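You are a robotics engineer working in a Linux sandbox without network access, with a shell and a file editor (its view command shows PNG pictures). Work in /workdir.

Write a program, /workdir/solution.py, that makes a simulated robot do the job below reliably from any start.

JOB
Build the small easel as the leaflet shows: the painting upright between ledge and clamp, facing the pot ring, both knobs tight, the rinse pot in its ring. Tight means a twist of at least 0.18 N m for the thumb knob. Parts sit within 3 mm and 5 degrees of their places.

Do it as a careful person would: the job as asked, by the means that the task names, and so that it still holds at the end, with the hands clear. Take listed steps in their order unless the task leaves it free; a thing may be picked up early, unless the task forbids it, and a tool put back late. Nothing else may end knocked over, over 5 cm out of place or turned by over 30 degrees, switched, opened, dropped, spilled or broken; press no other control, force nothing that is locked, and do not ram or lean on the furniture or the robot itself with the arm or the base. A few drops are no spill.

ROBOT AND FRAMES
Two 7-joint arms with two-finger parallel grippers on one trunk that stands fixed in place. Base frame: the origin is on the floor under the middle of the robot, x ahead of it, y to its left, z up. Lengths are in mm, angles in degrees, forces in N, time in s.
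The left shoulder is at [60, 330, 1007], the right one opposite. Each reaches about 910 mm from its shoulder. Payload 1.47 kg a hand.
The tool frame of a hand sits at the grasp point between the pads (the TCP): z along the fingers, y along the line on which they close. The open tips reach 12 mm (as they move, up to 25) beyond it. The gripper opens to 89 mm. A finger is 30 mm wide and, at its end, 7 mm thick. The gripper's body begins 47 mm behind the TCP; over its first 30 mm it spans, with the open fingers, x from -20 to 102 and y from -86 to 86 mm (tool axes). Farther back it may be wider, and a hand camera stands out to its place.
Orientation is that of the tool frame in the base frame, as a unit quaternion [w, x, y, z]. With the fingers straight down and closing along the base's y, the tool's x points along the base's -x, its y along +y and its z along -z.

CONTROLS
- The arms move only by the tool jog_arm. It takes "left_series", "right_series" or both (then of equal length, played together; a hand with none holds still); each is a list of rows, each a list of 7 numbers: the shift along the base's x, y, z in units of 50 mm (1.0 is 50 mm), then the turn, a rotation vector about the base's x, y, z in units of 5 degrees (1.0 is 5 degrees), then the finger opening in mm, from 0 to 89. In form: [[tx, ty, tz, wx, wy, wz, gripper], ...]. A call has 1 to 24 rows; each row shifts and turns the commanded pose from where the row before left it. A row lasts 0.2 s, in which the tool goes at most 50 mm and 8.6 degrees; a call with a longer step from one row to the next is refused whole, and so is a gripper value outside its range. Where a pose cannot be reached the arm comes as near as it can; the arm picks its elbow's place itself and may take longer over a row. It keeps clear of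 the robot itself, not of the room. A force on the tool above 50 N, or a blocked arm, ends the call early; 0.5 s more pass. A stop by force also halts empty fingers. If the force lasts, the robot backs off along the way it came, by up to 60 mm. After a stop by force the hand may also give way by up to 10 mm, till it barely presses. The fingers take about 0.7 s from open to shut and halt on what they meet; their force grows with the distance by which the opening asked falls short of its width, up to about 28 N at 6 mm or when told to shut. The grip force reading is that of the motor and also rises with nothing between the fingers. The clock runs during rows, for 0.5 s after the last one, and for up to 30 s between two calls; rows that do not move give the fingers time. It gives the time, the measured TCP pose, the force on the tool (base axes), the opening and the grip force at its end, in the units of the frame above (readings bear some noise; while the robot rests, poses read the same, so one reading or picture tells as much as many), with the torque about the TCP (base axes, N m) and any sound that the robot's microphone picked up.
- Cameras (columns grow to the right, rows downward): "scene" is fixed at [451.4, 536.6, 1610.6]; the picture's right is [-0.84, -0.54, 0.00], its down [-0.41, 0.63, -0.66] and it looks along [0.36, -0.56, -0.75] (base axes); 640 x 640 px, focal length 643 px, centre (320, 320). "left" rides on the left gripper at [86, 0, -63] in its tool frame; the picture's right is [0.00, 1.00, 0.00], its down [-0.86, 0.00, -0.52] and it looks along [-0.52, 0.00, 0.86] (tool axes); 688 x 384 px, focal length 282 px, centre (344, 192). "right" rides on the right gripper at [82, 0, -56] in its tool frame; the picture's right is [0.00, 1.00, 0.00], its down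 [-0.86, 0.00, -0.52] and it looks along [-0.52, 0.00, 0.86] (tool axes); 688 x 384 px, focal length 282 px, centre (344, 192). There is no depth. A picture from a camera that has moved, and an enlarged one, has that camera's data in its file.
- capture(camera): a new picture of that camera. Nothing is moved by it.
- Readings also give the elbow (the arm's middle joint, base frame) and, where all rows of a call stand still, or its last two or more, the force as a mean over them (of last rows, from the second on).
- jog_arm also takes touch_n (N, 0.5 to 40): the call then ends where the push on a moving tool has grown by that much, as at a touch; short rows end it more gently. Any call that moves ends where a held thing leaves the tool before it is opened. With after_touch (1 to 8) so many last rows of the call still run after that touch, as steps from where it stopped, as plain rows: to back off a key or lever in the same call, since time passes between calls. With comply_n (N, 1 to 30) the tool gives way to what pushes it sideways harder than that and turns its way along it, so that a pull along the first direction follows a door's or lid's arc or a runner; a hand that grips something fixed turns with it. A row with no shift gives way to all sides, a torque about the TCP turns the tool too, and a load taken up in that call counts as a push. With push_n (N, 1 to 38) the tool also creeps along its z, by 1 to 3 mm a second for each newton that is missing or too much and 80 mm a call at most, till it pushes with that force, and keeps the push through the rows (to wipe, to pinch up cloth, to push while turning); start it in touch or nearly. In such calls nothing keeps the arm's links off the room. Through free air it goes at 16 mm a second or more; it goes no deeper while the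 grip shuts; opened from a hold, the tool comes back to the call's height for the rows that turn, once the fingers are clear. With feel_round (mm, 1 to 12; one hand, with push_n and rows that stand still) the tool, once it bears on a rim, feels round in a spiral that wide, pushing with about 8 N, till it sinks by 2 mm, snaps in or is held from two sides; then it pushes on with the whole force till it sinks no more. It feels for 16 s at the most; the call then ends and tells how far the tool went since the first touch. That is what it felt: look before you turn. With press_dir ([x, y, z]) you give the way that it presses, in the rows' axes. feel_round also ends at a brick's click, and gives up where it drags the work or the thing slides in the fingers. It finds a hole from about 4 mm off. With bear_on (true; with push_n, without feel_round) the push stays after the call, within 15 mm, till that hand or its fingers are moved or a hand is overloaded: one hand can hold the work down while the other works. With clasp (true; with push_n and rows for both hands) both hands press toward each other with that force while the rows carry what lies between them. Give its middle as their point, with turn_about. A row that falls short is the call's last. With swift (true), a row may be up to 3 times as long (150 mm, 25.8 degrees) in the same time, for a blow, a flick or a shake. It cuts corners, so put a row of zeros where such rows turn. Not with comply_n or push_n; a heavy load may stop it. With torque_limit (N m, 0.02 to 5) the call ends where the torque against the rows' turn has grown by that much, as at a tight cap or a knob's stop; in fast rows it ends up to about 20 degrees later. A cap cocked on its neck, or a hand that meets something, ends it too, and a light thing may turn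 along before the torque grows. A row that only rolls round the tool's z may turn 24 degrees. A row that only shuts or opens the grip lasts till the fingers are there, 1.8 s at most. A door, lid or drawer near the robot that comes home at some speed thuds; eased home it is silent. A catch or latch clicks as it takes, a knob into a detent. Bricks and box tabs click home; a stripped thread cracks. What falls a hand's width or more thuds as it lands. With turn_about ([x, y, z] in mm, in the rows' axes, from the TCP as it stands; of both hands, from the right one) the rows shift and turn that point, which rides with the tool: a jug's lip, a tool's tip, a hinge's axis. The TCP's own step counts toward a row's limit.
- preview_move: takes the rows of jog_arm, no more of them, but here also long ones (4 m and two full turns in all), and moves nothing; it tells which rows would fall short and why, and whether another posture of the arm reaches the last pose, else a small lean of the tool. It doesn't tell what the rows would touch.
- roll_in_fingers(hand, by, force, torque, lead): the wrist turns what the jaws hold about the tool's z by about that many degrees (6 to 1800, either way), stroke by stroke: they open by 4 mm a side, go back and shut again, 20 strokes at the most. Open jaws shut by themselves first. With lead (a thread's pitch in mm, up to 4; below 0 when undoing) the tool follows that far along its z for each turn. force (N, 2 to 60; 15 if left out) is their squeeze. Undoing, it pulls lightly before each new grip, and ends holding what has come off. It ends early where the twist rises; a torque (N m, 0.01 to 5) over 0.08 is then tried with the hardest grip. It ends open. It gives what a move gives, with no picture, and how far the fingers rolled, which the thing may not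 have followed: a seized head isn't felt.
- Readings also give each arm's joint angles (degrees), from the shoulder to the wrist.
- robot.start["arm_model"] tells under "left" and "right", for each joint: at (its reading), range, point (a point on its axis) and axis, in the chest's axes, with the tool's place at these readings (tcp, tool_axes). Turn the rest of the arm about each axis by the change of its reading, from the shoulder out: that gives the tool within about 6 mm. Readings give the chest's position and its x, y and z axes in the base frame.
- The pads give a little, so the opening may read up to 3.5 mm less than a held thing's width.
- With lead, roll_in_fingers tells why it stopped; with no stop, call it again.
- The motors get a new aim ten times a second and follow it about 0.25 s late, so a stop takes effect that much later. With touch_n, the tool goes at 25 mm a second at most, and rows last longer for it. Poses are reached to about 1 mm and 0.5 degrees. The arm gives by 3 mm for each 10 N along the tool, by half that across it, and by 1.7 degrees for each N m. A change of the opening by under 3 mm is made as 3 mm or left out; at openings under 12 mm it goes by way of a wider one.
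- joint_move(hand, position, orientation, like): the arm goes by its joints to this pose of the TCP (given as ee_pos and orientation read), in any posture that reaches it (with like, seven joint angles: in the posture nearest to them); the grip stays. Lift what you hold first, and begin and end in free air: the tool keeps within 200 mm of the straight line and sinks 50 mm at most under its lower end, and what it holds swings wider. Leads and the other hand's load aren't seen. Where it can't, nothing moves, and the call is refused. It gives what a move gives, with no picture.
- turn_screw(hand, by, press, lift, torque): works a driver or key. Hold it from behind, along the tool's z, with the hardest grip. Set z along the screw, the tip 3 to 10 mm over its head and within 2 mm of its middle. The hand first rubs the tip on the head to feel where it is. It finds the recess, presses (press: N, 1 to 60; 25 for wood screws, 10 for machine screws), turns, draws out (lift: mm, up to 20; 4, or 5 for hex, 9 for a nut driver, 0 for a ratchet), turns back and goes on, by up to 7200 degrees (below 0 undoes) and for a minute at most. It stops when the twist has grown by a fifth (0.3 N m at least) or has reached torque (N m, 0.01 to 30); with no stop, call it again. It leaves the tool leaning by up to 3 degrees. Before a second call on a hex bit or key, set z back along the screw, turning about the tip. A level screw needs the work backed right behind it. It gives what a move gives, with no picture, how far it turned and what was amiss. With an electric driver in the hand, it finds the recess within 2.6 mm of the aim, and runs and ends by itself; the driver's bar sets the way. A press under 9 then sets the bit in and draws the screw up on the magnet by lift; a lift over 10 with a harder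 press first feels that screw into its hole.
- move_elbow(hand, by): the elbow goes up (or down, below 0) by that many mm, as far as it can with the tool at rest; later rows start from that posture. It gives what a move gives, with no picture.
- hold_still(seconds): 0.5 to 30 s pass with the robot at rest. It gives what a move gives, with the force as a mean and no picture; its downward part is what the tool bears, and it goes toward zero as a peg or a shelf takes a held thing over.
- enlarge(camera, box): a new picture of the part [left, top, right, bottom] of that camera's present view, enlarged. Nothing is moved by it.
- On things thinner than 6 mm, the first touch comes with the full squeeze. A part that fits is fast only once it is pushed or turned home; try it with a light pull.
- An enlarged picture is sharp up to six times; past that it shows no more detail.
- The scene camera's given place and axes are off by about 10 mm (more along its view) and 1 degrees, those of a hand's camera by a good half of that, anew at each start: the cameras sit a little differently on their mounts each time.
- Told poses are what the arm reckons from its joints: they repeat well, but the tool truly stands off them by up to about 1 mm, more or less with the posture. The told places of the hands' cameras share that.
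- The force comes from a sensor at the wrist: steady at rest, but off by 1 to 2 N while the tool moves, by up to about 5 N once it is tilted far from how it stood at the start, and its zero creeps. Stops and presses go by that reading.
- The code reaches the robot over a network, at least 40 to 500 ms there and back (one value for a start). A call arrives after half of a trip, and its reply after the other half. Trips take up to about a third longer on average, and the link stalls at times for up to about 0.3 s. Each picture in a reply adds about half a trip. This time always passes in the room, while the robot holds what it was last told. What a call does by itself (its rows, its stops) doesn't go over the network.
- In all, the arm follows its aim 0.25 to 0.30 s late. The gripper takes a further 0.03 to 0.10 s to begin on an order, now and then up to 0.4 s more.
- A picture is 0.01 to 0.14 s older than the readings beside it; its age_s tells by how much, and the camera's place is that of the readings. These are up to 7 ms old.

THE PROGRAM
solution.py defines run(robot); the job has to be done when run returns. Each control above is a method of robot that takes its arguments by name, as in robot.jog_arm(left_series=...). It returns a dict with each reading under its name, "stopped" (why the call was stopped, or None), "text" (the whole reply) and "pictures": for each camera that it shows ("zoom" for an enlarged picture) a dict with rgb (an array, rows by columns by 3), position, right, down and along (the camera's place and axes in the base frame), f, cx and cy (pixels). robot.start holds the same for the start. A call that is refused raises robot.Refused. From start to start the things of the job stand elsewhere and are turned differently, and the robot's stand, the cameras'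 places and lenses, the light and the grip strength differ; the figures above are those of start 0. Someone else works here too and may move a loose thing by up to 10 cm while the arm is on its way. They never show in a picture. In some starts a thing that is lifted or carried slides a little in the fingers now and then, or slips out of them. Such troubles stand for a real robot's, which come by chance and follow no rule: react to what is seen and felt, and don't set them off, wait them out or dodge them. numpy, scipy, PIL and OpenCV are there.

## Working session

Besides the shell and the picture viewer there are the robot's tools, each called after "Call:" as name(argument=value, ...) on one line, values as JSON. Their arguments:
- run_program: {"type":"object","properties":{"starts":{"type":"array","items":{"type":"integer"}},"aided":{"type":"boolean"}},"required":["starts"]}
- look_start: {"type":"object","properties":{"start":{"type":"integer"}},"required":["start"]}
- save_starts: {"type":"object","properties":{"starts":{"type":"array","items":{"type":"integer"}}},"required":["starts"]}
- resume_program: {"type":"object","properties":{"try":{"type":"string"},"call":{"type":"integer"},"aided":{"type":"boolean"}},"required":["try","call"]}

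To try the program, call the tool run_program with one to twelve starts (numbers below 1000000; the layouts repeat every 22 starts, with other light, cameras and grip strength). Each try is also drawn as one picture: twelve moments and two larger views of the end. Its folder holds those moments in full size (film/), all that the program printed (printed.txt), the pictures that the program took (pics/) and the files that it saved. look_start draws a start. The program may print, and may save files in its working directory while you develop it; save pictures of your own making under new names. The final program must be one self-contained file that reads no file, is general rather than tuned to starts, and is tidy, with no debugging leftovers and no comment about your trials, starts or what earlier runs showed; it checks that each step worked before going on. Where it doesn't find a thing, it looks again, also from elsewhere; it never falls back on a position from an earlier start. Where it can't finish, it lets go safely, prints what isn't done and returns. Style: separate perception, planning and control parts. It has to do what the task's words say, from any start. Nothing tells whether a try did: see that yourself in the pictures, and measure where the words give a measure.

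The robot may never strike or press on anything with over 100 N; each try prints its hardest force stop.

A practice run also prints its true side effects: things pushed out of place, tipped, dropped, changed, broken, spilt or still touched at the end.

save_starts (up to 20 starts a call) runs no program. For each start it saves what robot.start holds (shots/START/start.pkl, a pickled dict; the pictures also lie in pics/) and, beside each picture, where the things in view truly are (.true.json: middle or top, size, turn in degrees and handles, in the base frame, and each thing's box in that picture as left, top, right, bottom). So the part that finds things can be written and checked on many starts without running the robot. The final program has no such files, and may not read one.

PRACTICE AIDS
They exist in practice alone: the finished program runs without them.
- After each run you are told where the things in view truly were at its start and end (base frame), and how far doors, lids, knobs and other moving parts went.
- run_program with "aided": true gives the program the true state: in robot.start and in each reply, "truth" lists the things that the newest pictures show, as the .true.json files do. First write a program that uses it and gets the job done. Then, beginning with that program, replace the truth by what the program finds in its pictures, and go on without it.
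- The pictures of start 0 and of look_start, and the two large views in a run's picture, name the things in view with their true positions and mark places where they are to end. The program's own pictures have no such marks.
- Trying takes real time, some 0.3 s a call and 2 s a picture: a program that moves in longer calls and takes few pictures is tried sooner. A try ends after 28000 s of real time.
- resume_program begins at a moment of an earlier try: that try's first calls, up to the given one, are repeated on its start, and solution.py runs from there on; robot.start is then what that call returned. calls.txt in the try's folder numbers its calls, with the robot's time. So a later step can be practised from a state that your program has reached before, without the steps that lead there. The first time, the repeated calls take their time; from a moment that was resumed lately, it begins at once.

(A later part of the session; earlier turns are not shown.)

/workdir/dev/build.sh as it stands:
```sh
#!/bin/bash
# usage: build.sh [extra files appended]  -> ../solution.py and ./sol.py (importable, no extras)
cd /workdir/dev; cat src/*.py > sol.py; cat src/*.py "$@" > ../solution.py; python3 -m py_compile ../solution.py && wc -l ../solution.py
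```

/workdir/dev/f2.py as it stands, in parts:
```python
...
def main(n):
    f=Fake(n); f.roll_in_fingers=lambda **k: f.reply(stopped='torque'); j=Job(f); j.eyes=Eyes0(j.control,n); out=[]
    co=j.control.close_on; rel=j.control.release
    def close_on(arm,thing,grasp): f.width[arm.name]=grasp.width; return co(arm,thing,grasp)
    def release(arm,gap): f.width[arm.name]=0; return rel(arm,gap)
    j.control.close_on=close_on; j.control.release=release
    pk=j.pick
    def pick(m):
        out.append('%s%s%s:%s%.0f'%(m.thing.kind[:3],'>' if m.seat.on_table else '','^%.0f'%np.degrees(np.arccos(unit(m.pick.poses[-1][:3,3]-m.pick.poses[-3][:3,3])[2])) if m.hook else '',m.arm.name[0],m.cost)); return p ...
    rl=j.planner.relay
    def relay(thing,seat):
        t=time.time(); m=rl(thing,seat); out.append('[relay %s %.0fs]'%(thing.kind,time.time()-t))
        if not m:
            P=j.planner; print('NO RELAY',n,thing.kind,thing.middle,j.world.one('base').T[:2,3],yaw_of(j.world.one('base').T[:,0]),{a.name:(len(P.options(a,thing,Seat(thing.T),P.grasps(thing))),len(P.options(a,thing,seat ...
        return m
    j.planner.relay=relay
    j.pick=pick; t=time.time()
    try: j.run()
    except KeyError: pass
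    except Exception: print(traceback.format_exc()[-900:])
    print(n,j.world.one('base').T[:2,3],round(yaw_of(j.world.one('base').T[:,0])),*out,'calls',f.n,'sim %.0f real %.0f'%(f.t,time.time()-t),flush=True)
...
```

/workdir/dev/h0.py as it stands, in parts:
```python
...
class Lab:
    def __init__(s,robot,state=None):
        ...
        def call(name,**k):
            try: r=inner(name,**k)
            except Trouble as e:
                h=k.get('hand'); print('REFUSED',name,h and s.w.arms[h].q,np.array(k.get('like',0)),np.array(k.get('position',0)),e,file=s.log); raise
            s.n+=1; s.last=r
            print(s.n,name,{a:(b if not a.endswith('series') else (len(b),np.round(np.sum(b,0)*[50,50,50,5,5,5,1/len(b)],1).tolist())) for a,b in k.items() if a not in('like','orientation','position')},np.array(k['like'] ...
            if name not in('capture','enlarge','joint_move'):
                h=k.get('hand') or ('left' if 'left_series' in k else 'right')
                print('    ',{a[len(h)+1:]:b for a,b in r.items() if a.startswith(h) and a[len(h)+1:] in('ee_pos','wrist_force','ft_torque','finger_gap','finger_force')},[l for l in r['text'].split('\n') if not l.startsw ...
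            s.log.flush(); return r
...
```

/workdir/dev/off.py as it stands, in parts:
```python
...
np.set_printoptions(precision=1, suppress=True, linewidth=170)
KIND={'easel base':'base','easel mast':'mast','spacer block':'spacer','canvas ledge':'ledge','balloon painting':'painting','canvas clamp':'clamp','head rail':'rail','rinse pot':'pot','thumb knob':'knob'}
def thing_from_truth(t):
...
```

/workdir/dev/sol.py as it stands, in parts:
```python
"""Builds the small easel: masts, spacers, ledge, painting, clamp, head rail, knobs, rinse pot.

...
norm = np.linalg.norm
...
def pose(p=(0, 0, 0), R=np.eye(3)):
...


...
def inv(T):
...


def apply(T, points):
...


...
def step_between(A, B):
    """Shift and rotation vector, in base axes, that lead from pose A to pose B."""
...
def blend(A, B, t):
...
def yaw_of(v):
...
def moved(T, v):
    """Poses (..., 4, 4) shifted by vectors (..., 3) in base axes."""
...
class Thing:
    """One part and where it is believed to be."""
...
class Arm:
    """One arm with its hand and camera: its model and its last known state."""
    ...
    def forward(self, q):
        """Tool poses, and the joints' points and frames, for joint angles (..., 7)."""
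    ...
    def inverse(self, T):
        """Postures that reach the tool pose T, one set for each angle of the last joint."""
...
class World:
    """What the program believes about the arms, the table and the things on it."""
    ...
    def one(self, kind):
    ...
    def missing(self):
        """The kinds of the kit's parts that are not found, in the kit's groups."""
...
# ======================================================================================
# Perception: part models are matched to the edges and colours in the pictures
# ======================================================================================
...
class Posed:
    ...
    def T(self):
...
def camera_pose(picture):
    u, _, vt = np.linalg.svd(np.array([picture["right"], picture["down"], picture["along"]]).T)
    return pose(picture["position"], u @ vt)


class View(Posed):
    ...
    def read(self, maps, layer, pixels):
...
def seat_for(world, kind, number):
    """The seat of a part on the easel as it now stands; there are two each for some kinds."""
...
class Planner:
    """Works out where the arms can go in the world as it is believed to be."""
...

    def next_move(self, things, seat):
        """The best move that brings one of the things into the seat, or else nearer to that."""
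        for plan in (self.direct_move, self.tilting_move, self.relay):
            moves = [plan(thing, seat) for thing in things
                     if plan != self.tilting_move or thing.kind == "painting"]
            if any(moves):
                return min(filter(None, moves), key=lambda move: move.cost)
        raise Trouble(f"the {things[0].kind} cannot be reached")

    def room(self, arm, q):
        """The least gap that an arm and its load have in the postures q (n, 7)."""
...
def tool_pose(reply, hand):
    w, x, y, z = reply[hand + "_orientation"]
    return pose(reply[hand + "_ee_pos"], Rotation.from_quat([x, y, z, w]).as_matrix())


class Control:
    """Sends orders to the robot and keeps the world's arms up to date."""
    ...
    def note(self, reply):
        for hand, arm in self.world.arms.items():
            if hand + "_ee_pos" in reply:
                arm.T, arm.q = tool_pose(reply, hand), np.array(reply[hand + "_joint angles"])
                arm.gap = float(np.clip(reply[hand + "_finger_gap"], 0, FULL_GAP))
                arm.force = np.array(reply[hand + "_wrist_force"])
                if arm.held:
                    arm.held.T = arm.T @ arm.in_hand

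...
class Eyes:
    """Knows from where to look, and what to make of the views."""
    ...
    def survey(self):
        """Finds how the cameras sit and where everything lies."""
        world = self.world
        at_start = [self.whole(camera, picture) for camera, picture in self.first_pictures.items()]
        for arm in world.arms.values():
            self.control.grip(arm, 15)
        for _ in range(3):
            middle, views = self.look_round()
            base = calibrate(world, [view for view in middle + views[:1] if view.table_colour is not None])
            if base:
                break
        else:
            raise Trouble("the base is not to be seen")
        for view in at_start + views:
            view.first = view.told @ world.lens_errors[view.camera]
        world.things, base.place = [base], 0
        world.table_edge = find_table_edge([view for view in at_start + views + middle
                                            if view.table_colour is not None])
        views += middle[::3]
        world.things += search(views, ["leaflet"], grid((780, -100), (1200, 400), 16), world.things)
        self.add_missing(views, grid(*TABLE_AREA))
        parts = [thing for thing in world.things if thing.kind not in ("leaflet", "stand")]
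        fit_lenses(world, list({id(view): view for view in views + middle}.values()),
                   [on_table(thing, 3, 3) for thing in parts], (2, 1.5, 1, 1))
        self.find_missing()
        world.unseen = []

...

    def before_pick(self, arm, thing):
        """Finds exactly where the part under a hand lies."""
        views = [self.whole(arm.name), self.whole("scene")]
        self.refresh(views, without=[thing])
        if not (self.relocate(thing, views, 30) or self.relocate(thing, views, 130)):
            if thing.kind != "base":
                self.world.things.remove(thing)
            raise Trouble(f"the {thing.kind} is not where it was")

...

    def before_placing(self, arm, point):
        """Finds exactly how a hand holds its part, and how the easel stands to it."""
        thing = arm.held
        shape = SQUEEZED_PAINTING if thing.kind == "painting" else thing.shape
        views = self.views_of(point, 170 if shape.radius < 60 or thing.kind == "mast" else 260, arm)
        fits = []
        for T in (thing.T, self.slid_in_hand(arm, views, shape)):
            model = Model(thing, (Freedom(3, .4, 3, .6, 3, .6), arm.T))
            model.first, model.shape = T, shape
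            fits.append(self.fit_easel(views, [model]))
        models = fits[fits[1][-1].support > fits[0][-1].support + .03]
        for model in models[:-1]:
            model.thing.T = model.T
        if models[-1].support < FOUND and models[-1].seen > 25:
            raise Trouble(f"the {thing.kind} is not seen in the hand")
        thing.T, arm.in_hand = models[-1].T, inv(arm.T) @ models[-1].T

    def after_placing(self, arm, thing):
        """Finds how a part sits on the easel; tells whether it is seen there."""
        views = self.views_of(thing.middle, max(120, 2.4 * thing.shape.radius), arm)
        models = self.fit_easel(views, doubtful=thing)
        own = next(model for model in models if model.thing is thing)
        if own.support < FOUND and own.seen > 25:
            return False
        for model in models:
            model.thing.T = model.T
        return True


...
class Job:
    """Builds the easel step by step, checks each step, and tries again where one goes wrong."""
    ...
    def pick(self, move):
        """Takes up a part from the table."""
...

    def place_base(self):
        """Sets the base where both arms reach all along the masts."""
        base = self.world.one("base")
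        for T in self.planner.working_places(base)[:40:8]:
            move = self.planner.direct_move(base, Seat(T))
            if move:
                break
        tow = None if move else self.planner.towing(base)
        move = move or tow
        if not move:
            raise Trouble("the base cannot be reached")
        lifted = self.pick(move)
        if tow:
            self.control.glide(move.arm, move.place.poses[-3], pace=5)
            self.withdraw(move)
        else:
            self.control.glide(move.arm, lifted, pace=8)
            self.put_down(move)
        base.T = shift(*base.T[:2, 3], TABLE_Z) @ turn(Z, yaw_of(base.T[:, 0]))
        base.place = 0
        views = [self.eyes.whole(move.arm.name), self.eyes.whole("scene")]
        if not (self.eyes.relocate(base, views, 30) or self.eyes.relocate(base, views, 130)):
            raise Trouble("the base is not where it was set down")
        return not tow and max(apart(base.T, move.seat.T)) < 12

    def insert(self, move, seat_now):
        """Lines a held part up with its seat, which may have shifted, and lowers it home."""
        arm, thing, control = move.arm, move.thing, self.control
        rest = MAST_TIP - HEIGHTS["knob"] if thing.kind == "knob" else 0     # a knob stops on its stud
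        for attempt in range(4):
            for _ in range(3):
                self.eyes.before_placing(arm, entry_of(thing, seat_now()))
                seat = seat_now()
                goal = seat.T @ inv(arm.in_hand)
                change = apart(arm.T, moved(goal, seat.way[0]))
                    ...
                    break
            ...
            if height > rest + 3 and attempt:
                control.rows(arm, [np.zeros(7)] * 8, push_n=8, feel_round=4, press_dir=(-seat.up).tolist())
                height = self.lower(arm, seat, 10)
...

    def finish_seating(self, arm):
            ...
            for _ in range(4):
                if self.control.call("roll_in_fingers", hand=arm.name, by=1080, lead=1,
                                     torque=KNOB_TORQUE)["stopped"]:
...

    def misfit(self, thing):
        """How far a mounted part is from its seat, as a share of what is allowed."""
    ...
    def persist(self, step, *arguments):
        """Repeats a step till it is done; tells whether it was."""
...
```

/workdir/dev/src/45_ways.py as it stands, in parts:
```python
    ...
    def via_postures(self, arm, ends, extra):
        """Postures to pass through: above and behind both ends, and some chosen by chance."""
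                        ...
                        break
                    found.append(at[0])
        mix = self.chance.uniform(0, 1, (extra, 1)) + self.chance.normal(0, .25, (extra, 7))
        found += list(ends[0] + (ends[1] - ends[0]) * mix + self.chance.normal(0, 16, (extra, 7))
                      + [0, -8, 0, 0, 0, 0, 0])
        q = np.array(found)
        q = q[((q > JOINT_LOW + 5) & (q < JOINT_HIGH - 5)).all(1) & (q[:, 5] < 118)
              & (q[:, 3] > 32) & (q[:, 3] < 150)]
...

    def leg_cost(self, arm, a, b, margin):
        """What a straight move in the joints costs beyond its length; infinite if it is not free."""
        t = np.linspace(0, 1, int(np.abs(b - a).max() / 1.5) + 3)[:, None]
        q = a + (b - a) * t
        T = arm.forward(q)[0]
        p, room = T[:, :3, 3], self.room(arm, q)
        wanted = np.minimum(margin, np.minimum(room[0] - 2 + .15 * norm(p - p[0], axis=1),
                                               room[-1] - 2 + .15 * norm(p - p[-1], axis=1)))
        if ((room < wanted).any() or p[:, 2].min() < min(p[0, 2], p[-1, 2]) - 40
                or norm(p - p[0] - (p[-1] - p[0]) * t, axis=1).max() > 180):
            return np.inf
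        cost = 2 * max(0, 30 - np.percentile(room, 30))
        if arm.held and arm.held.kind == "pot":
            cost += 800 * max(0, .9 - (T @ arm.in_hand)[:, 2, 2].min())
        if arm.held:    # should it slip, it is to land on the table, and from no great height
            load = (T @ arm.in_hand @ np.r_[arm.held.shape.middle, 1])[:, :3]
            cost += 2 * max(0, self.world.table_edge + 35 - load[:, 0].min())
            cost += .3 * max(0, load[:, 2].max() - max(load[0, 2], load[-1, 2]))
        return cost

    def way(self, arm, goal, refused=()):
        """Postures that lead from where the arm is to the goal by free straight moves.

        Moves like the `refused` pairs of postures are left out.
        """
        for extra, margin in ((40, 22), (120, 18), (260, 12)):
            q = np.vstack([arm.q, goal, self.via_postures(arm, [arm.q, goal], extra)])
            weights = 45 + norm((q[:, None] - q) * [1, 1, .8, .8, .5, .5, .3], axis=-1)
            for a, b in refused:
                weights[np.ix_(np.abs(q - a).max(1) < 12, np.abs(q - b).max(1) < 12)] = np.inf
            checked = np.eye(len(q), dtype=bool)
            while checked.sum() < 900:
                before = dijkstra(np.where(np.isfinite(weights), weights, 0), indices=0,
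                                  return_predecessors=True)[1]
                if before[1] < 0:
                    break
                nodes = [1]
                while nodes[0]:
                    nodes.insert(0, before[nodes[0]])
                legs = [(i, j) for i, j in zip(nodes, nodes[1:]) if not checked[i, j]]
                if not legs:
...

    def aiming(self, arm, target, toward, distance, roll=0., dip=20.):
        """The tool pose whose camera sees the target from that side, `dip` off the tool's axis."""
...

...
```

```bash
cd /workdir/dev; export OMP_NUM_THREADS=1 OPENBLAS_NUM_THREADS=1; python3 - <<'E'
s=open('f2.py').read()
s=s.replace("    j.pick=pick;","""    wy=j.planner.way
    def way(arm,goal,refused=()):
        t=time.time(); r=wy(arm,goal,refused)
        if r is None:
            print('NOWAY',n,arm.name,arm.held and arm.held.kind,arm.q,goal,arm.T[:3,3],arm.T[:3,2],arm.forward(goal)[0][:3,3],j.planner.room(arm,np.array([arm.q,goal])),'%.0fs'%(time.time()-t))
            pickle.dump((j.world,arm.name,goal),open(f'/tmp/noway{n}.pkl','wb'))
        return r
    j.planner.way=way
    j.pick=pick;""")
open('f2.py','w').write(s)
E
(timeout 560 python3 f2.py 3 7 > /tmp/o1 2>&1 &  timeout 560 python3 f2.py 13 19 > /tmp/o2 2>&1; wait); grep -h NOWAY /tmp/o1 /tmp/o2
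```

```text
NOWAY 3 right pot [ 55.3  43.9 -19.8  75.9   3.9  73.5 -42.5] [ 20.9  44.  -11.1  76.2  26.1  60.2  87.5] [530.4  42.6 840.7] [-0.  -0.3 -1. ] [ 692.2 -127.8  841.7] [46.5 23.4] 8s
NOWAY 3 right pot [ 55.3  43.9 -19.8  75.9   3.9  73.5 -42.5] [ 20.9  44.  -11.1  76.2  26.1  60.2  87.5] [530.4  42.6 840.7] [-0.  -0.3 -1. ] [ 692.2 -127.8  841.7] [55.  23.4] 8s
NOWAY 3 right pot [ 44.2  42.1  -3.3  76.4  -7.8  73.2 -37.5] [ 8.2 43.6  7.5 76.9 11.4 57.4 95. ] [530.4  42.6 840.7] [-0.  -0.3 -1. ] [ 692.2 -127.8  841.7] [49.8 23.4] 9s
NOWAY 7 right pot [ 54.3  48.3 -18.9  67.8   6.   78.3 -35. ] [17.4 48.2 -5.6 67.6 20.7 67.5 75. ] [530.8  62.5 840.7] [-0.1 -0.2 -1. ] [ 690.8 -117.1  841.7] [31.7 27.7] 8s
NOWAY 7 right pot [ 54.3  48.3 -18.9  67.8   6.   78.3 -35. ] [17.4 48.2 -5.6 67.6 20.7 67.5 75. ] [530.8  62.5 840.7] [-0.1 -0.2 -1. ] [ 690.8 -117.1  841.7] [55.  27.7] 6s
NOWAY 7 right pot [ 55.8  45.6 -18.5  72.9   2.3  73.5 -47.5] [ 21.6  48.8 -12.6  67.3  26.2  68.7  72.5] [530.1  62.6 840.7] [-0.  -0.3 -1. ] [ 690.8 -117.1  841.7] [55.  27.7] 8s
NOWAY 7 right pot [ 55.8  45.6 -18.5  72.9   2.3  73.5 -47.5] [ 21.6  48.8 -12.6  67.3  26.2  68.7  72.5] [530.1  62.6 840.7] [-0.  -0.3 -1. ] [ 690.8 -117.1  841.7] [55.  27.7] 8s
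NOWAY 13 right pot [ 54.9  43.8 -19.2  75.9   3.5  73.4 -42.5] [17.3 47.4 -5.8 68.8 20.4 68.5 70. ] [530.4  42.6 840.7] [-0.  -0.3 -1. ] [ 683.2 -121.5  841.7] [40.3 27.7] 7s
NOWAY 13 right pot [ 54.9  43.8 -19.2  75.9   3.5  73.4 -42.5] [17.3 47.4 -5.8 68.8 20.4 68.5 70. ] [530.4  42.6 840.7] [-0.  -0.3 -1. ] [ 683.2 -121.5  841.7] [52.1 27.7] 7s
NOWAY 13 right pot [ 52.9  46.8 -20.1  70.4   9.1  78.9 -25. ] [17.3 47.4 -5.8 68.8 20.4 68.5 70. ] [531.3  42.2 840.7] [-0.1 -0.2 -1. ] [ 683.2 -121.5  841.7] [33.2 27.7] 7s
NOWAY 13 right pot [ 52.9  46.8 -20.1  70.4   9.1  78.9 -25. ] [17.3 47.4 -5.8 68.8 20.4 68.5 70. ] [531.3  42.2 840.7] [-0.1 -0.2 -1. ] [ 683.2 -121.5  841.7] [46.7 27.7] 6s
NOWAY 19 right pot [ 55.3  43.9 -19.8  75.9   3.9  73.5 -42.5] [18.9 45.7 -7.8 72.7 23.3 62.3 85. ] [530.4  42.6 840.7] [-0.  -0.3 -1. ] [ 694.  -120.1  841.7] [50.2 23.4] 8s
NOWAY 19 right pot [ 55.3  43.9 -19.8  75.9   3.9  73.5 -42.5] [18.9 45.7 -7.8 72.7 23.3 62.3 85. ] [530.4  42.6 840.7] [-0.  -0.3 -1. ] [ 694.  -120.1  841.7] [55.  23.4] 7s
NOWAY 19 right pot [ 46.3  35.9  -0.3  89.1 -24.8  62.2 -65. ] [ 18.5  46.1 -10.8  73.4  34.   64.   77.5] [527.8  43.2 840.3] [ 0.2 -0.3 -0.9] [ 694.1 -121.3  841.3] [55.  22.9] 10s
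NOWAY 19 right pot [ 46.3  35.9  -0.3  89.1 -24.8  62.2 -65. ] [ 18.5  46.1 -10.8  73.4  34.   64.   77.5] [527.8  43.2 840.3] [ 0.2 -0.3 -0.9] [ 694.1 -121.3  841.3] [55.  22.9] 10s
NOWAY 19 right pot [ 46.9  33.1  -1.4  94.3 -26.4  56.4 -72.5] [ 18.5  46.1 -10.8  73.4  34.   64.   77.5] [527.3  42.8 840.3] [ 0.3 -0.3 -0.9] [ 694.1 -121.3  841.3] [55.  22.9] 9s
```

```bash
cd /workdir/dev; export OMP_NUM_THREADS=1 OPENBLAS_NUM_THREADS=1; python3 - <<'E'
def sub(path,a,b,cnt=1):
    s=open(path).read(); assert a in s,(path,a); open(path,'w').write(s.replace(a,b,cnt))
sub('src/45_ways.py','''        q = np.array(found)
        q = q[((q >''','''        A, B = arm.forward(np.array(ends))[0]
        for t in self.chance.uniform(0, 1, extra):
            aside = self.chance.uniform((-200, -200, 0), (100, 200, 1)) * [1, 1, 0]
            q = arm.inverse(moved(blend(A, B, t), aside + Z * self.chance.exponential(90)))
            found += list(q[np.argsort(norm(q - ends[0] - (ends[1] - ends[0]) * t, axis=1))[:1]])
        q = np.array(found)
        q = q[((q >''')
sub('src/45_ways.py','''self.chance.uniform((-200, -200, 0), (100, 200, 1)) * [1, 1, 0]''','''self.chance.uniform((-200, -200, 0), (100, 200, 0))''')
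sub('src/45_ways.py','''((40, 22), (120, 18), (260, 12))''','''((30, 22), (80, 18), (200, 12))''')
sub('src/45_ways.py','''checked.sum() < 900''','''checked.sum() < len(q) + 20 * extra''')
E
./build.sh; cat > t3.py <<'E'
from off import *
for n in (3,7,13,19):
    w,h,goal=pickle.load(open(f'/tmp/noway{n}.pkl','rb')); P=Planner(w); a=w.arms[h]
    for k in range(3):
        t=time.time(); r=P.way(a,goal); print(n,None if r is None else a.forward(r)[0][:,:3,3].round().tolist(),'%.1f'%(time.time()-t))
E
python3 t3.py
```

```text
2138 ../solution.py
3 [[520.0, 44.0, 1102.0], [646.0, -192.0, 1141.0], [692.0, -128.0, 842.0]] 15.6
3 [[540.0, 95.0, 1028.0], [628.0, -141.0, 1164.0], [692.0, -128.0, 842.0]] 12.6
3 [[529.0, 78.0, 1184.0], [652.0, -145.0, 1041.0], [692.0, -128.0, 842.0]] 13.5
7 [[623.0, 132.0, 1037.0], [737.0, -72.0, 1086.0], [691.0, -117.0, 842.0]] 1.2
7 [[530.0, 63.0, 1031.0], [565.0, -192.0, 1235.0], [691.0, -117.0, 842.0]] 5.3
7 [[607.0, 87.0, 1090.0], [645.0, -114.0, 1148.0], [691.0, -117.0, 842.0]] 11.9
13 [[613.0, 136.0, 1030.0], [721.0, -47.0, 1099.0], [683.0, -122.0, 842.0]] 0.9
13 [[547.0, 87.0, 1058.0], [551.0, -160.0, 1231.0], [683.0, -122.0, 842.0]] 3.3
13 [[551.0, 202.0, 931.0], [803.0, -401.0, 1054.0], [683.0, -122.0, 842.0]] 10.9
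19 [[527.0, 43.0, 1100.0], [569.0, -335.0, 1124.0], [694.0, -121.0, 841.0]] 16.6
19 None 23.0
19 [[527.0, 104.0, 1117.0], [745.0, -196.0, 1114.0], [694.0, -121.0, 841.0]] 4.9
```

```bash
cd /workdir/dev; export OMP_NUM_THREADS=1 OPENBLAS_NUM_THREADS=1; python3 - <<'E'
s=open('src/45_ways.py').read()
i=s.index('    def leg_cost'); j=s.index('    def aiming')
s=s[:i]+'''    def leg_cost(self, arm, a, b, margin):
        """What a straight move in the joints costs beyond its length; infinite if it is not free."""
        for spacing in (9, 1.5):
            t = np.linspace(0, 1, int(np.abs(b - a).max() / spacing) + 3)[:, None]
            q = a + (b - a) * t
            T = arm.forward(q)[0]
            p, room = T[:, :3, 3], self.room(arm, q)
            wanted = np.minimum(margin, np.minimum(room[0] - 2 + .15 * norm(p - p[0], axis=1),
                                                   room[-1] - 2 + .15 * norm(p - p[-1], axis=1)))
            if ((room < wanted).any() or p[:, 2].min() < min(p[0, 2], p[-1, 2]) - 40
                    or norm(p - p[0] - (p[-1] - p[0]) * t, axis=1).max() > 180):
                return np.inf
        cost = 2 * max(0, 30 - np.percentile(room, 30))
        if arm.held:    # should it slip, it is to land on the table, and from no great height
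            load = (T @ arm.in_hand @ np.r_[arm.held.shape.middle, 1])[:, :3]
            cost += 2 * max(0, self.world.table_edge + 35 - load[:, 0].min())
            cost += .3 * max(0, load[:, 2].max() - max(load[0, 2], load[-1, 2]))
            if arm.held.kind == "pot":
                cost += 300 * max(0, .9 - (T @ arm.in_hand)[:, 2, 2].min())
        return cost

    def way(self, arm, goal, refused=()):
        """Postures that lead from where the arm is to the goal by free straight moves, or None.

        Moves like the `refused` pairs of postures are left out.
        """
        for extra, margin in ((20, 22), (60, 18), (160, 12)):
            q = np.vstack([arm.q, goal, self.via_postures(arm, [arm.q, goal], extra)])
            weights = 45 + norm((q[:, None] - q) * [1, 1, .8, .8, .5, .5, .3], axis=-1)
            for a, b in refused:
                weights[np.ix_(np.abs(q - a).max(1) < 12, np.abs(q - b).max(1) < 12)] = np.inf
            checked = np.eye(len(q), dtype=bool)
            while True:
                spent = (checked.sum() - len(q)) / (2 * (250 + 5 * extra))
                guessed = np.where(checked, weights, weights * (1 + 3 * spent) if spent < 1 else np.inf)
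                before = dijkstra(np.where(np.isfinite(guessed), guessed, 0), indices=0,
                                  return_predecessors=True)[1]
                if before[1] < 0:
                    break
                nodes = [1]
                while nodes[0]:
                    nodes.insert(0, before[nodes[0]])
                legs = [(i, j) for i, j in zip(nodes, nodes[1:]) if not checked[i, j]]
                if not legs:
                    return q[nodes[1:]]
                for i, j in legs:
                    weights[i, j] = weights[j, i] = weights[i, j] + self.leg_cost(arm, q[i], q[j], margin)
                    checked[i, j] = checked[j, i] = True
        return None

'''+s[j:]
s=s.replace('''                    found.append(at[0])
''','''                    found.append(at[0])
            found += [q + np.array([0, -lift, 0, bend, 0, wrist, 0])
                      for lift in (15, 30, 45) for bend in (-10, 15) for wrist in (0, lift - bend)]
''')
open('src/45_ways.py','w').write(s)
E
./build.sh; python3 t3.py
```

```text
2143 ../solution.py
3 [[572.0, 84.0, 1081.0], [744.0, -122.0, 1106.0], [692.0, -128.0, 842.0]] 0.3
3 [[572.0, 84.0, 1081.0], [744.0, -122.0, 1106.0], [692.0, -128.0, 842.0]] 0.3
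3 [[572.0, 84.0, 1081.0], [744.0, -122.0, 1106.0], [692.0, -128.0, 842.0]] 0.3
7 [[730.0, 146.0, 1010.0], [733.0, -94.0, 1104.0], [691.0, -117.0, 842.0]] 0.7
7 [[561.0, 114.0, 1079.0], [744.0, -269.0, 1176.0], [691.0, -117.0, 842.0]] 0.5
7 [[606.0, 184.0, 1180.0], [733.0, -94.0, 1104.0], [691.0, -117.0, 842.0]] 0.5
13 [[598.0, 97.0, 1275.0], [730.0, -105.0, 1103.0], [683.0, -122.0, 842.0]] 0.4
13 [[428.0, 234.0, 1207.0], [730.0, -105.0, 1103.0], [683.0, -122.0, 842.0]] 0.6
13 [[590.0, 189.0, 1180.0], [730.0, -105.0, 1103.0], [683.0, -122.0, 842.0]] 0.4
19 [[570.0, 88.0, 1086.0], [739.0, -102.0, 1106.0], [694.0, -121.0, 841.0]] 0.3
19 [[570.0, 88.0, 1086.0], [739.0, -102.0, 1106.0], [694.0, -121.0, 841.0]] 0.3
19 [[570.0, 88.0, 1086.0], [739.0, -102.0, 1106.0], [694.0, -121.0, 841.0]] 0.3
```

```bash
cd /workdir/dev; cat > dbg.py <<'E'


# ---------------- dev wrapper ----------------
import pickle, os, time, traceback, builtins
np.set_printoptions(precision=1, suppress=True, linewidth=200)
KIND={'easel base':'base','easel mast':'mast','spacer block':'spacer','canvas ledge':'ledge','balloon painting':'painting','canvas clamp':'clamp','head rail':'rail','rinse pot':'pot','thumb knob':'knob','canvas stand':'stand'}
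OPT={}
def flat_truth(tr):
    if isinstance(tr,dict):
        if 'things' in tr: return tr['things']
        return [t for v in tr.values() for t in flat_truth(v)]
    return list(tr or [])
class Rec:
    def __init__(s,robot,n=0):
        s.r=robot; s.start=robot.start; s.Refused=robot.Refused; s.n=n; s.log=open('log.txt','w'); s.f=open('rec.pkl','wb'); s.truth=[]; s.t=0
        s.keep('start',{},robot.start)
    def keep(s,name,k,r):
        d={a:b for a,b in r.items() if a!='pictures'}; d['pictures']={c:{a:(b if a!='rgb' else np.shape(b)) for a,b in p.items()} for c,p in (r.get('pictures') or {}).items()}
        pickle.dump(('call',s.n,name,k,d),s.f); s.f.flush()
        if r.get('pictures') and r.get('truth'):
            new=flat_truth(r['truth']); s.truth=[(s.n,t) for t in new]+[(n,t) for n,t in s.truth if n>s.n-3]
    def say(s,*a): builtins.print(*a,file=s.log); s.log.flush()
    def __getattr__(s,name):
        def call(**k):
            if name=='roll_in_fingers' and OPT.get('skip_roll'): return dict(stopped='skipped torque',text='')
            try: r=getattr(s.r,name)(**k)
            except s.Refused as e: s.say('  REFUSED',name,np.array(k.get('like',0)),np.array(k.get('position',0)),str(e)[:200]); raise
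            s.n+=1; s.keep(name,k,r); s.t=r.get('time',s.t)
            h=k.get('hand') or ('left' if 'left_series' in k else 'right')
            a={a:(b if not a.endswith('series') else (len(b),np.round(np.sum(b,0)*[50,50,50,5,5,5,1/len(b)],1).tolist())) for a,b in k.items() if a not in('like','orientation','position','press_dir')}
            if name in('capture','enlarge'): s.say(' ',s.n,name,k['camera']); return r
            extra=[l[:260] for l in r['text'].split('\n') if not l.startswith(('left_','right_','time','chest','stopped')) and 'joints allow' not in l and l.strip()][:4]
            s.say(' ',s.n,name[:5],h[0],*[b if x.endswith('series') else f'{x}={b}' for x,b in a.items() if x!='hand'],np.array(k['like']).round() if 'like' in k else '','dq%.0f'%np.abs(np.array(k['like'])-r[h+'_joint angles']).max() if 'like' in k else '','t=%.0f'%s.t,'p',r.get(h+'_ee_pos'),'F',r.get(h+'_wrist_force'),'g',r.get(h+'_finger_gap'),('STOP '+r['stopped'][:110]) if r['stopped'] else '',extra or '')
            return r
        return call
def state_of(j):
    w=j.world
    return dict(arms={h:{k:(v if k!='held' else None) for k,v in a.__dict__.items()} for h,a in w.arms.items()},things=[(t.kind,t.T.copy(),t.place) for t in w.things],
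        held={h:(w.things.index(a.held) if a.held in w.things else None) for h,a in w.arms.items()},world={k:v for k,v in w.__dict__.items() if k not in('arms','things')},gaps=dict(j.control.asked_gap),used=j.eyes.used,
        first={c:{**p,'rgb':np.shape(p['rgb'])} for c,p in j.eyes.first_pictures.items()})
def job_from(st,robot):
    w=World({}); w.__dict__.update(st['world'])
    for h,d in st['arms'].items():
        a=Arm.__new__(Arm); a.__dict__.update(d); w.arms[h]=a
    for k,T,p in st['things']:
        t=Thing(k,T.copy()); t.place=p; w.things.append(t)
    for h,i in st['held'].items(): w.arms[h].held=None if i is None else w.things[i]
    c=Control.__new__(Control); c.robot=robot; c.world=w; c.planner=Planner(w); c.asked_gap=dict(st['gaps'])
    e=Eyes.__new__(Eyes); e.control,e.world,e.planner,e.used=c,w,c.planner,st['used']; e.first_pictures={k:{**p,'rgb':np.zeros(p['rgb'],np.uint8)} for k,p in st['first'].items()}
    j=Job.__new__(Job); j.control,j.world,j.planner,j.eyes=c,w,c.planner,e
    return j
def versus(R,t):
    ts=[x for n,x in R.truth if KIND.get(x['name'])==t.kind]
    if not ts: return '%s %s'%(t.kind,t.middle)
    x=min(ts,key=lambda x:norm(np.array(x['centre'])-t.middle)); k=2 if t.kind=='mast' and abs(t.T[2,2])<.5 else 0
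    return '%s %s err %s yaw %.1f/%s tilt %.1f/%s'%(t.kind,t.middle,t.middle-x['centre'],yaw_of(t.T[:,k])-90*(k==2),x['yaw'],np.degrees(np.arccos(min(1,abs(t.T[2,2])))),x.get('tilt'))
def instrument(j,R):
    global print, fit
    def print(*a): builtins.print(*a); R.say('!!',*a)
    plain=fit; last=[]
    def fit(views,models,*a,**k):
        plain(views,models,*a,**k); last[:]=models
    def enc(a):
        return ('arm',a.name) if isinstance(a,Arm) else ('thing',j.world.things.index(a)) if isinstance(a,Thing) else ('val',a)
    def wrap(obj,name,after=None,snap=True):
        f=getattr(obj,name)
        def g(*a,**k):
            if snap: pickle.dump(('state',R.n,name,[enc(x) for x in a],state_of(j)),R.f); R.f.flush()
            t=time.process_time()
            if name in('mount','place_base','recover','find_missing'): R.say('==',name,*[x for x in a],'call',R.n,'t=%.0f'%R.t)
            r=f(*a,**k)
            if after: R.say('#',name,after(r,*a),'cpu %.1f'%(time.process_time()-t))
            return r
        setattr(obj,name,g)
    sup=lambda: ' '.join('%s:%.2f/%d'%(m.thing.kind[:3],m.support,m.seen) for m in last)
    W=j.world
    wrap(j.eyes,'survey',lambda r:'edge %s '%W.table_edge+' '.join('%s %s'%(c,step_between(np.eye(4),E)) for c,E in W.lens_errors.items())+''.join('\n#    %s q %.2f'%(versus(R,t),getattr(t,'quality',0)) for t in W.things))
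    wrap(j.eyes,'find_missing',lambda r,*a:W.missing())
    wrap(j.eyes,'before_pick',lambda r,arm,t:versus(R,t))
    wrap(j.eyes,'before_placing',lambda r,arm,p:versus(R,arm.held)+' | '+sup())
    wrap(j.eyes,'after_placing',lambda r,arm,t:'%s %s | %s | misfit %.2f %s'%(r,versus(R,t),sup(),j.misfit(t),step_between(np.eye(4),inv(seat_for(W,t.kind,t.place).T@pose(t.shape.middle))@t.T@pose(t.shape.middle))))
    wrap(j,'mount'); wrap(j,'place_base',lambda r:'%s %s'%(r,versus(R,W.one('base')))); wrap(j,'recover')
    wrap(j,'lower',lambda r,arm,seat,*a:'height %.1f lateral %s'%(r,apply(inv(seat.T),arm.held.T[:3,3])[:2]),False)
    wrap(j.planner,'next_move',lambda m,*a:'%s %s cost %.1f table %s hook %s toolz %s -> %s'%(m.arm.name,m.thing.middle,m.cost,m.seat.on_table,m.hook,m.pick.poses[0][:3,2].round(2).tolist(),m.place.poses[0][:3,2].round(2).tolist()),False)
def run(robot):
    if 'resume' in OPT:
        n,st=pickle.load(open(OPT['resume'],'rb')); R=Rec(robot,n); j=job_from(st,R); j.control.note(robot.start); j.eyes.survey=lambda: None
    else: R=Rec(robot); j=Job(R)
    instrument(j,R)
    try: (OPT.get('main') or Job.run)(j)
    except Exception:
        R.say(traceback.format_exc()); builtins.print(traceback.format_exc()[-500:])
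    import resource; R.say('END t=%.0f cpu %.0f mem %d'%(R.t,time.process_time(),resource.getrusage(0).ru_maxrss//1024))
E
cat > o_survey.py <<'E'
def _m(j):
    j.eyes.survey(); j.persist(j.place_base); j.persist(j.mount,'mast',0)
OPT['main']=_m
E
./build.sh dbg.py o_survey.py
```

```text
2239 ../solution.py
```

Call:
run_program(starts=[6,12], aided=true)

```text
start 6: the program ran to its end; ended at 123 s after 57 calls; force stops 0; side effects: mast is still touched; picture: runs/013_start6/film.png
truly, at the start (base frame, mm): easel base middle [662.0, -101.0, 769.0], turned -87.0 degrees; easel mast middle [728.0, 61.0, 748.0], turned -94.0 degrees; spacer block middle [629.0, 219.0, 753.0], turned -124.0 degrees; easel mast middle [656.0, -252.0, 748.0], turned -90.0 degrees; spacer block middle [542.0, 308.0, 753.0], turned -114.0 degrees; canvas ledge middle [749.0, 140.0, 750.0], turned -8.0 degrees; balloon painting middle [809.0, -478.0, 813.0], turned -69.0 degrees; canvas clamp middle [616.0, -357.0, 750.0], turned 8.0 degrees; head rail middle [624.0, -476.0, 747.0], turned 21.0 degrees; rinse pot middle [731.0, 279.0, 765.0], turned -74.0 degrees; thumb knob middle [562.0, 117.0, 749.0], turned -118.0 degrees; thumb knob middle [769.0, 214.0, 749.0], turned -87.0 degrees; canvas stand middle [809.0, -478.0, 760.0], turned -69.0 degrees
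truly, at the end (base frame, mm): easel base middle [605.0, -93.0, 769.0], turned 25.0 degrees; easel mast middle [728.0, 61.0, 748.0], turned -94.0 degrees; spacer block middle [629.0, 219.0, 753.0], turned -124.0 degrees; easel mast middle [633.0, -21.0, 951.0], turned -65.0 degrees; spacer block middle [542.0, 308.0, 753.0], turned -114.0 degrees; canvas ledge middle [749.0, 140.0, 750.0], turned -8.0 degrees; balloon painting middle [809.0, -478.0, 813.0], turned -69.0 degrees; canvas clamp middle [616.0, -357.0, 750.0], turned 8.0 degrees; head rail middle [624.0, -476.0, 747.0], turned 21.0 degrees; rinse pot middle [731.0, 279.0, 765.0], turned -74.0 degrees; thumb knob middle [562.0, 117.0, 749.0], turned -118.0 degrees; thumb knob middle [769.0, 214.0, 749.0], turned -87.0 degrees
^^^^^^^^^^^^^^^^^^^^^^^^
  File "solution.py", line 2024, in insert
    self.eyes.before_placing(arm, entry_of(thing, seat_now()))
    ~~~~~~~~~~~~~~~~~~~~~~~~^^^^^^^^^^^^^^^^^^^^^^^^^^^^^^^^^^
  File "solution.py", line 2214, in g
    r=f(*a,**k)
  File "solution.py", line 1914, in before_placing
    models = fits[fits[1][-1].support > fits[0][-1].support + .03]
             ~~~~^^^^^^^^^^^^^^^^^^^^^^^^^^^^^^^^^^^^^^^^^^^^^^^^^
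TypeError: list indices must be integers or slices, not numpy.bool

start 12: the program ran to its end; ended at 137 s after 67 calls; force stops 0; side effects: mast is still touched; picture: runs/013_start12/film.png
truly, at the start (base frame, mm): easel base middle [716.0, -80.0, 769.0], turned -92.0 degrees; easel mast middle [703.0, 79.0, 748.0], turned -89.0 degrees; spacer block middle [525.0, 189.0, 753.0], turned -103.0 degrees; easel mast middle [660.0, -271.0, 748.0], turned -92.0 degrees; spacer block middle [572.0, 276.0, 753.0], turned -72.0 degrees; canvas ledge middle [747.0, 145.0, 750.0], turned 3.0 degrees; balloon painting middle [832.0, -435.0, 813.0], turned -63.0 degrees; canvas clamp middle [629.0, -348.0, 750.0], turned 0.0 degrees; head rail middle [618.0, -465.0, 747.0], turned 26.0 degrees; rinse pot middle [773.0, 286.0, 765.0], turned -111.0 degrees; thumb knob middle [601.0, 144.0, 749.0], turned -100.0 degrees; thumb knob middle [642.0, 236.0, 749.0], turned -56.0 degrees
truly, at the end (base frame, mm): easel base middle [605.0, -87.0, 769.0], turned 25.0 degrees; easel mast middle [634.0, -15.0, 950.0], turned -65.0 degrees; spacer block middle [525.0, 189.0, 753.0], turned -103.0 degrees; easel mast middle [660.0, -271.0, 748.0], turned -92.0 degrees; spacer block middle [572.0, 276.0, 753.0], turned -72.0 degrees; canvas ledge middle [747.0, 145.0, 750.0], turned 3.0 degrees; balloon painting middle [832.0, -435.0, 813.0], turned -63.0 degrees; canvas clamp middle [629.0, -348.0, 750.0], turned 0.0 degrees; rinse pot middle [773.0, 286.0, 765.0], turned -111.0 degrees; thumb knob middle [601.0, 144.0, 749.0], turned -100.0 degrees; thumb knob middle [642.0, 236.0, 749.0], turned -56.0 degrees; canvas stand middle [832.0,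 -435.0, 760.0], turned -63.0 degrees
^^^^^^^^^^^^^^^^^^^^^^^^
  File "solution.py", line 2024, in insert
    self.eyes.before_placing(arm, entry_of(thing, seat_now()))
    ~~~~~~~~~~~~~~~~~~~~~~~~^^^^^^^^^^^^^^^^^^^^^^^^^^^^^^^^^^
  File "solution.py", line 2214, in g
    r=f(*a,**k)
  File "solution.py", line 1914, in before_placing
    models = fits[fits[1][-1].support > fits[0][-1].support + .03]
             ~~~~^^^^^^^^^^^^^^^^^^^^^^^^^^^^^^^^^^^^^^^^^^^^^^^^^
TypeError: list indices must be integers or slices, not numpy.bool
```

```bash
cd /workdir/dev; cat ../runs/013_start12/log.txt | cut -c1-230 | head -110; ls ../runs/013_start12/pics | head -30 | tr '\n' ' '
```

```text
  1 jog_a l (1, [0.0, 0.0, 0.0, 0.0, 0.0, 0.0, 15.0])   t=2 p [534.0, 87.3, 990.2] F [0.0, 0.0, 0.0] g 15.2  
  2 jog_a r (1, [0.0, 0.0, 0.0, 0.0, 0.0, 0.0, 15.0])   t=3 p [444.1, -251.7, 1087.9] F [-0.1, 0.0, 0.0] g 14.8  
  3 capture scene
  4 joint r [  6. -10. -28. 138.  49.  29. -83.] dq0 t=6 p [537.2, -474.2, 964.7] F [0.2, -0.3, 0.0] g 14.8  
  5 capture right
  6 joint l [ 26.  34.  -7.  81.  31.  56. -75.] dq2 t=10 p [667.4, 27.1, 936.0] F [-0.2, -0.1, 0.3] g 15.2  
  7 capture left
  8 joint l [ 14.  12.  10. 117.  73.  23. -65.] dq0 t=12 p [621.9, 56.6, 962.7] F [-0.5, 0.0, 0.2] g 15.2  
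  9 capture left
  10 joint l [ 57.  24. -14.  93. -16.  47.  55.] dq0 t=16 p [553.5, -100.2, 965.4] F [-0.5, 0.6, 0.2] g 15.2  
  11 capture left
  12 joint l [ 23.   6.  18. 119. -58.  67. 148.] dq3 t=19 p [532.3, 134.0, 971.7] F [-0.4, 0.2, 0.4] g 15.2  
  13 capture left
  14 joint r [ 19.   5.  -6. 125.  23.  30. -45.] dq2 t=22 p [590.7, -184.7, 935.6] F [0.3, -0.2, 0.2] g 14.8  
  15 capture right
  16 joint r [  10.   -1.  -16.  118.   57.   59. -131.] dq2 t=26 p [587.8, -237.3, 1042.4] F [0.0, -0.4, 0.1] g 14.8  
  17 joint r [  10.    5.  -15.  123.   65.   54. -142.] dq2 t=27 p [587.0, -237.7, 961.9] F [0.0, -0.4, 0.4] g 14.8  
  18 capture right
  19 joint r [ -2.  24.   3.  89.  26.  64. -90.] dq0 t=30 p [666.3, -235.1, 964.4] F [-0.3, -0.4, 0.3] g 14.8  
  20 capture right
  21 joint r [ 30. -20.   1. 138. -46.  57.  95.] dq1 t=35 p [472.0, -221.6, 1016.8] F [0.2, 0.1, -0.4] g 14.8  
  22 capture right
  23 joint l [ 27.  -2.  16. 126. -55.  66. 146.] dq0 t=37 p [498.1, 149.2, 984.6] F [-0.4, 0.4, 0.5] g 15.2  
  24 joint l [ 59. -24.  -5. 141. -48.  61.  98.] dq3 t=39 p [389.9, 95.3, 1016.7] F [-0.4, 0.1, 0.0] g 15.2  
  25 capture left
== find_missing call 25 t=39
# find_missing [] cpu 0.0
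# survey edge 482.0 left [ 0.7 -2.1  7.9 -0.2  0.  -0.1] right [ 2.   3.8  7.8  0.3  0.1 -0.3] scene [  4.4 -11.9  14.4  -0.7   0.9  -0. ]
#    base [716.4 -81.  768.9] err [ 0.4 -1.  -0.1] yaw -92.4/-92.0 tilt 0.1/0 q 0.00
#    leaflet [1135.1  110.2  871.3] q 0.59
#    clamp [ 628.3 -348.8  749.6] err [-0.7 -0.8 -0.4] yaw -0.5/0.0 tilt 0.1/0 q 0.97
#    ledge [747.2 145.1 750.5] err [0.2 0.1 0.5] yaw 2.5/3.0 tilt 0.1/0 q 0.70
#    painting [ 832.8 -437.5  813. ] err [ 0.8 -2.5  0. ] yaw -62.8/-63.0 tilt 0.2/90 q 0.59
#    stand [ 830.6 -437.   760. ] q 0.00
#    mast [ 659.5 -271.7  748. ] err [-0.5 -0.7 -0. ] yaw -92.0/-92.0 tilt 89.9/90 q 0.86
#    rail [ 617.4 -466.3  746.8] err [-0.6 -1.3 -0.2] yaw 25.9/26.0 tilt 0.1/0 q 0.89
#    pot [774.2 286.1 764.9] err [ 1.2  0.1 -0.1] yaw 1.5/-111.0 tilt 0.0/0 q 0.50
#    mast [703.1  78.4 748.1] err [ 0.1 -0.6  0.1] yaw -89.2/-89.0 tilt 89.9/90 q 0.82
#    knob [642.2 236.1 749. ] err [ 0.2  0.1 -0. ] yaw -13.0/-56.0 tilt 0.0/0 q 0.83
#    spacer [571.9 276.3 753. ] err [-0.1  0.3  0. ] yaw 17.0/-72.0 tilt 0.1/0 q 0.75
#    knob [601.3 143.9 748.8] err [ 0.3 -0.1 -0.2] yaw -2.2/-100.0 tilt 0.0/0 q 0.80
#    spacer [525.1 189.1 753. ] err [ 0.1  0.1 -0. ] yaw -12.2/-103.0 tilt 0.1/0 q 0.79 cpu 47.0
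== place_base call 25 t=39
  26 joint r [15. 38.  2. 86. -1. 56. 20.] dq0 t=72 p [657.6, -148.3, 832.2] F [-0.1, 0.1, 0.2] g 14.8  
  27 jog_a r (1, [0.0, 0.0, 0.0, 0.0, 0.0, 0.0, 79.0])   t=73 p [657.5, -148.3, 832.4] F [-0.1, -0.3, 0.1] g 78.8  
  28 capture right
  29 capture scene
# before_pick base [715.7 -81.  769.1] err [-0.3 -1.   0.1] yaw -92.3/-92.0 tilt 0.1/0 cpu 0.9
  30 jog_a r (3, [-0.6, -0.3, -26.9, -0.2, -0.1, 0.2, 79.0]) touch_n=8   t=77 p [657.1, -148.6, 805.5] F [0.1, -0.2, 0.4] g 78.8  
  31 jog_a r (2, [-0.2, -0.0, -27.5, 0.1, 0.3, -0.4, 79.0]) touch_n=8   t=79 p [656.8, -148.3, 777.8] F [-0.2, -0.3, 0.1] g 78.8  
  32 jog_a r (1, [0.0, 0.0, 0.0, 0.0, 0.0, 0.0, 0.0])   t=81 p [656.7, -148.1, 778.0] F [-0.2, 0.0, 0.5] g 58.0  
  33 jog_a r (12, [-59.1, -0.5, -0.3, -0.1, -0.2, 0.2, 0.0])   t=84 p [598.8, -148.8, 778.0] F [1.2, 0.1, 0.5] g 58.0  
  34 jog_a r (1, [0.0, 0.0, 0.0, 0.0, 0.0, 0.0, 79.0])   t=85 p [597.7, -148.2, 777.9] F [0.0, -0.1, 0.1] g 78.4  
  35 jog_a r (5, [0.0, 0.0, 55.0, 0.0, 0.0, 0.0, 79.0])   t=87 p [597.9, -148.5, 833.3] F [0.0, -0.2, 0.0] g 78.4  
  36 capture right
  37 capture scene
# place_base False base [664.2 -86.1 769.1] err [ 0.2 -0.1  0.1] yaw -96.5/-96.0 tilt 0.1/0 cpu 2.4
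== place_base call 37 t=87
  38 joint r [ 13.  51.   3.  62.  16.  72. 108.] dq2 t=91 p [686.7, -91.3, 847.6] F [-0.1, -0.2, 0.2] g 78.4  
  39 jog_a r (1, [0.0, 0.0, 0.0, 0.0, 0.0, 0.0, 62.0])   t=92 p [686.5, -91.2, 847.3] F [-0.1, -0.3, 0.1] g 61.6  
  40 capture right
  41 capture scene
# before_pick base [663.5 -85.4 769.1] err [-0.5  0.6  0.1] yaw -96.4/-96.0 tilt 0.2/0 cpu 0.9
  42 jog_a r (3, [-0.6, 0.4, -27.0, -0.0, 0.1, -0.0, 62.0]) touch_n=8   t=96 p [686.1, -91.0, 820.9] F [0.2, -0.3, 0.5] g 61.6  
  43 jog_a r (2, [-0.3, 0.3, -28.1, -0.0, 0.1, -0.0, 62.0]) touch_n=8   t=98 p [685.7, -90.8, 792.6] F [0.0, -0.3, 0.3] g 61.6  
  44 jog_a r (1, [0.0, 0.0, 0.0, 0.0, 0.0, 0.0, 0.0])   t=99 p [686.0, -91.1, 792.7] F [1.7, -0.4, 0.3] g 40.0  
  45 jog_a r (7, [-0.1, 0.3, 55.1, -0.0, 0.1, -0.0, 0.0])   t=102 p [686.0, -91.1, 848.5] F [0.0, -0.3, -6.0] g 40.0  
  46 joint r [ 22.  47.  12.  67. -17.  83.  12.] dq0 t=104 p [597.8, -64.0, 847.2] F [0.0, -0.1, -6.0] g 40.0  
  47 jog_a r (3, [0.2, -0.2, -24.9, -0.3, -0.3, 0.1, 0.0])   t=106 p [598.2, -64.1, 822.6] F [-0.1, -0.2, -6.0] g 40.0  
  48 jog_a r (2, [-0.2, -0.1, -38.3, 0.1, 0.2, 0.0, 0.0]) touch_n=6.0   t=108 p [598.0, -64.9, 792.8] F [-0.2, -0.3, -5.9] g 40.0 STOP stopped in row 2 (right hand): the force on the tool changed by as much as was asked; the comma
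# lower height 0.6 lateral [-0.2 -0.8] cpu 0.0
  49 jog_a r (1, [0.0, 0.0, 0.0, 0.0, 0.0, 0.0, 62.0])   t=110 p [598.3, -64.3, 792.9] F [-0.2, -0.2, 0.0] g 61.6  
  50 jog_a r (5, [0.0, 0.0, 55.0, 0.0, 0.0, 0.0, 62.0])   t=111 p [597.5, -64.5, 847.7] F [-0.4, -0.4, -0.2] g 61.6  
  51 capture right
  52 capture scene
# place_base True base [605.  -87.3 769.1] err [ 0.  -0.3  0.1] yaw 24.8/25.0 tilt 0.2/0 cpu 2.3
== mount mast 0 call 52 t=111
# next_move left [703.1  78.4 748.1] cost 2.2 table False hook None toolz [0.13, 0.0, -0.99] -> [0.89, 0.44, 0.13] cpu 0.8
  53 joint r [ 23.  45.  12.  64. -16.  88.  11.] dq0 t=115 p [597.9, -64.2, 887.7] F [-0.5, -0.2, -0.2] g 61.6  
  54 joint r [-32.  53.  13.  88.  70.  89. -92.] dq1 t=118 p [652.1, -301.3, 864.7] F [-0.2, -0.9, 0.6] g 61.6  
  55 joint l [23. 47. -1. 74. -3. 52. 25.] dq0 t=120 p [699.9, 78.6, 823.7] F [-0.1, 0.0, 0.1] g 15.2  
  56 jog_a l (1, [0.0, 0.0, 0.0, 0.0, 0.0, 0.0, 38.0])   t=122 p [699.3, 78.0, 824.0] F [-0.1, 0.1, 0.3] g 38.4  
  57 capture left
  58 capture scene
# before_pick mast [702.8  78.3 748.2] err [-0.2 -0.7  0.2] yaw -89.3/-89.0 tilt 89.8/90 cpu 0.8
  59 jog_a l (3, [0.4, 0.2, -27.5, -0.1, 0.0, 0.2, 38.0]) touch_n=8   t=125 p [699.9, 78.8, 796.2] F [0.1, 0.2, 0.3] g 38.4  
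  60 jog_a l (2, [-0.3, -0.6, -27.2, -0.1, 0.0, -0.3, 38.0]) touch_n=8   t=127 p [700.0, 77.4, 769.0] F [-0.2, 0.2, 0.3] g 38.4  
  61 jog_a l (1, [0.0, 0.0, 0.0, 0.0, 0.0, 0.0, 0.0])   t=128 p [700.0, 77.6, 769.1] F [0.2, 0.2, 0.4] g 16.0  
  62 jog_a l (6, [-0.3, 0.6, 54.9, 0.0, 0.0, 0.1, 0.0])   t=130 p [699.5, 78.6, 823.9] F [-0.3, 0.2, -0.7] g 16.0  
  63 joint l [ 30.  36.   5.  87. -62.  83.  62.] dq1 t=133 p [649.2, 169.9, 930.5] F [-0.2, 0.1, 0.1] g 16.0  
  64 joint l [  44.   44.   13.   96. -108.   95.  150.] dq1 t=135 p [613.4, -24.5, 947.0] F [-0.4, 0.5, 0.0] g 16.0  
  65 capture left
  66 enlarge right
  67 enlarge scene
Traceback (most recent call last):
  File "solution.py", line 2233, in run
    try: (OPT.get('main') or Job.run)(j)
         ~~~~~~~~~~~~~~~~~~~~~~~~~~~~^^^
  File "solution.py", line 2238, in _m
    j.eyes.survey(); j.persist(j.place_base); j.persist(j.mount,'mast',0)
                                              ~~~~~~~~~^^^^^^^^^^^^^^^^^^
  File "solution.py", line 2124, in persist
    if step(*arguments):
       ~~~~^^^^^^^^^^^^
  File "solution.py", line 2214, in g
    r=f(*a,**k)
  File "solution.py", line 2083, in mount
    self.insert(move, lambda: seat_for(world, kind, number).turned(S))
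    ~~~~~~~~~~~^^^^^^^^^^^^^^^^^^^^^^^^^^^^^^^^^^^^^^^^^^^^^^^^^^^^^^^
  File "solution.py", line 2024, in insert
000_left.json 000_left.png 000_right.json 000_right.png 000_scene.json 000_scene.png 003_scene.json 003_scene.png 005_right.json 005_right.png 008_left.json 008_left.png 010_left.json 010_left.png 013_left.json 013_left.png 015_left.json 015_left.png 018_right.json 018_right.png 022_right.json 022_right.png 024_right.json 024_right.png 027_right.json 027_right.png 030_left.json 030_left.png 034_right.json 034_right.png 
```

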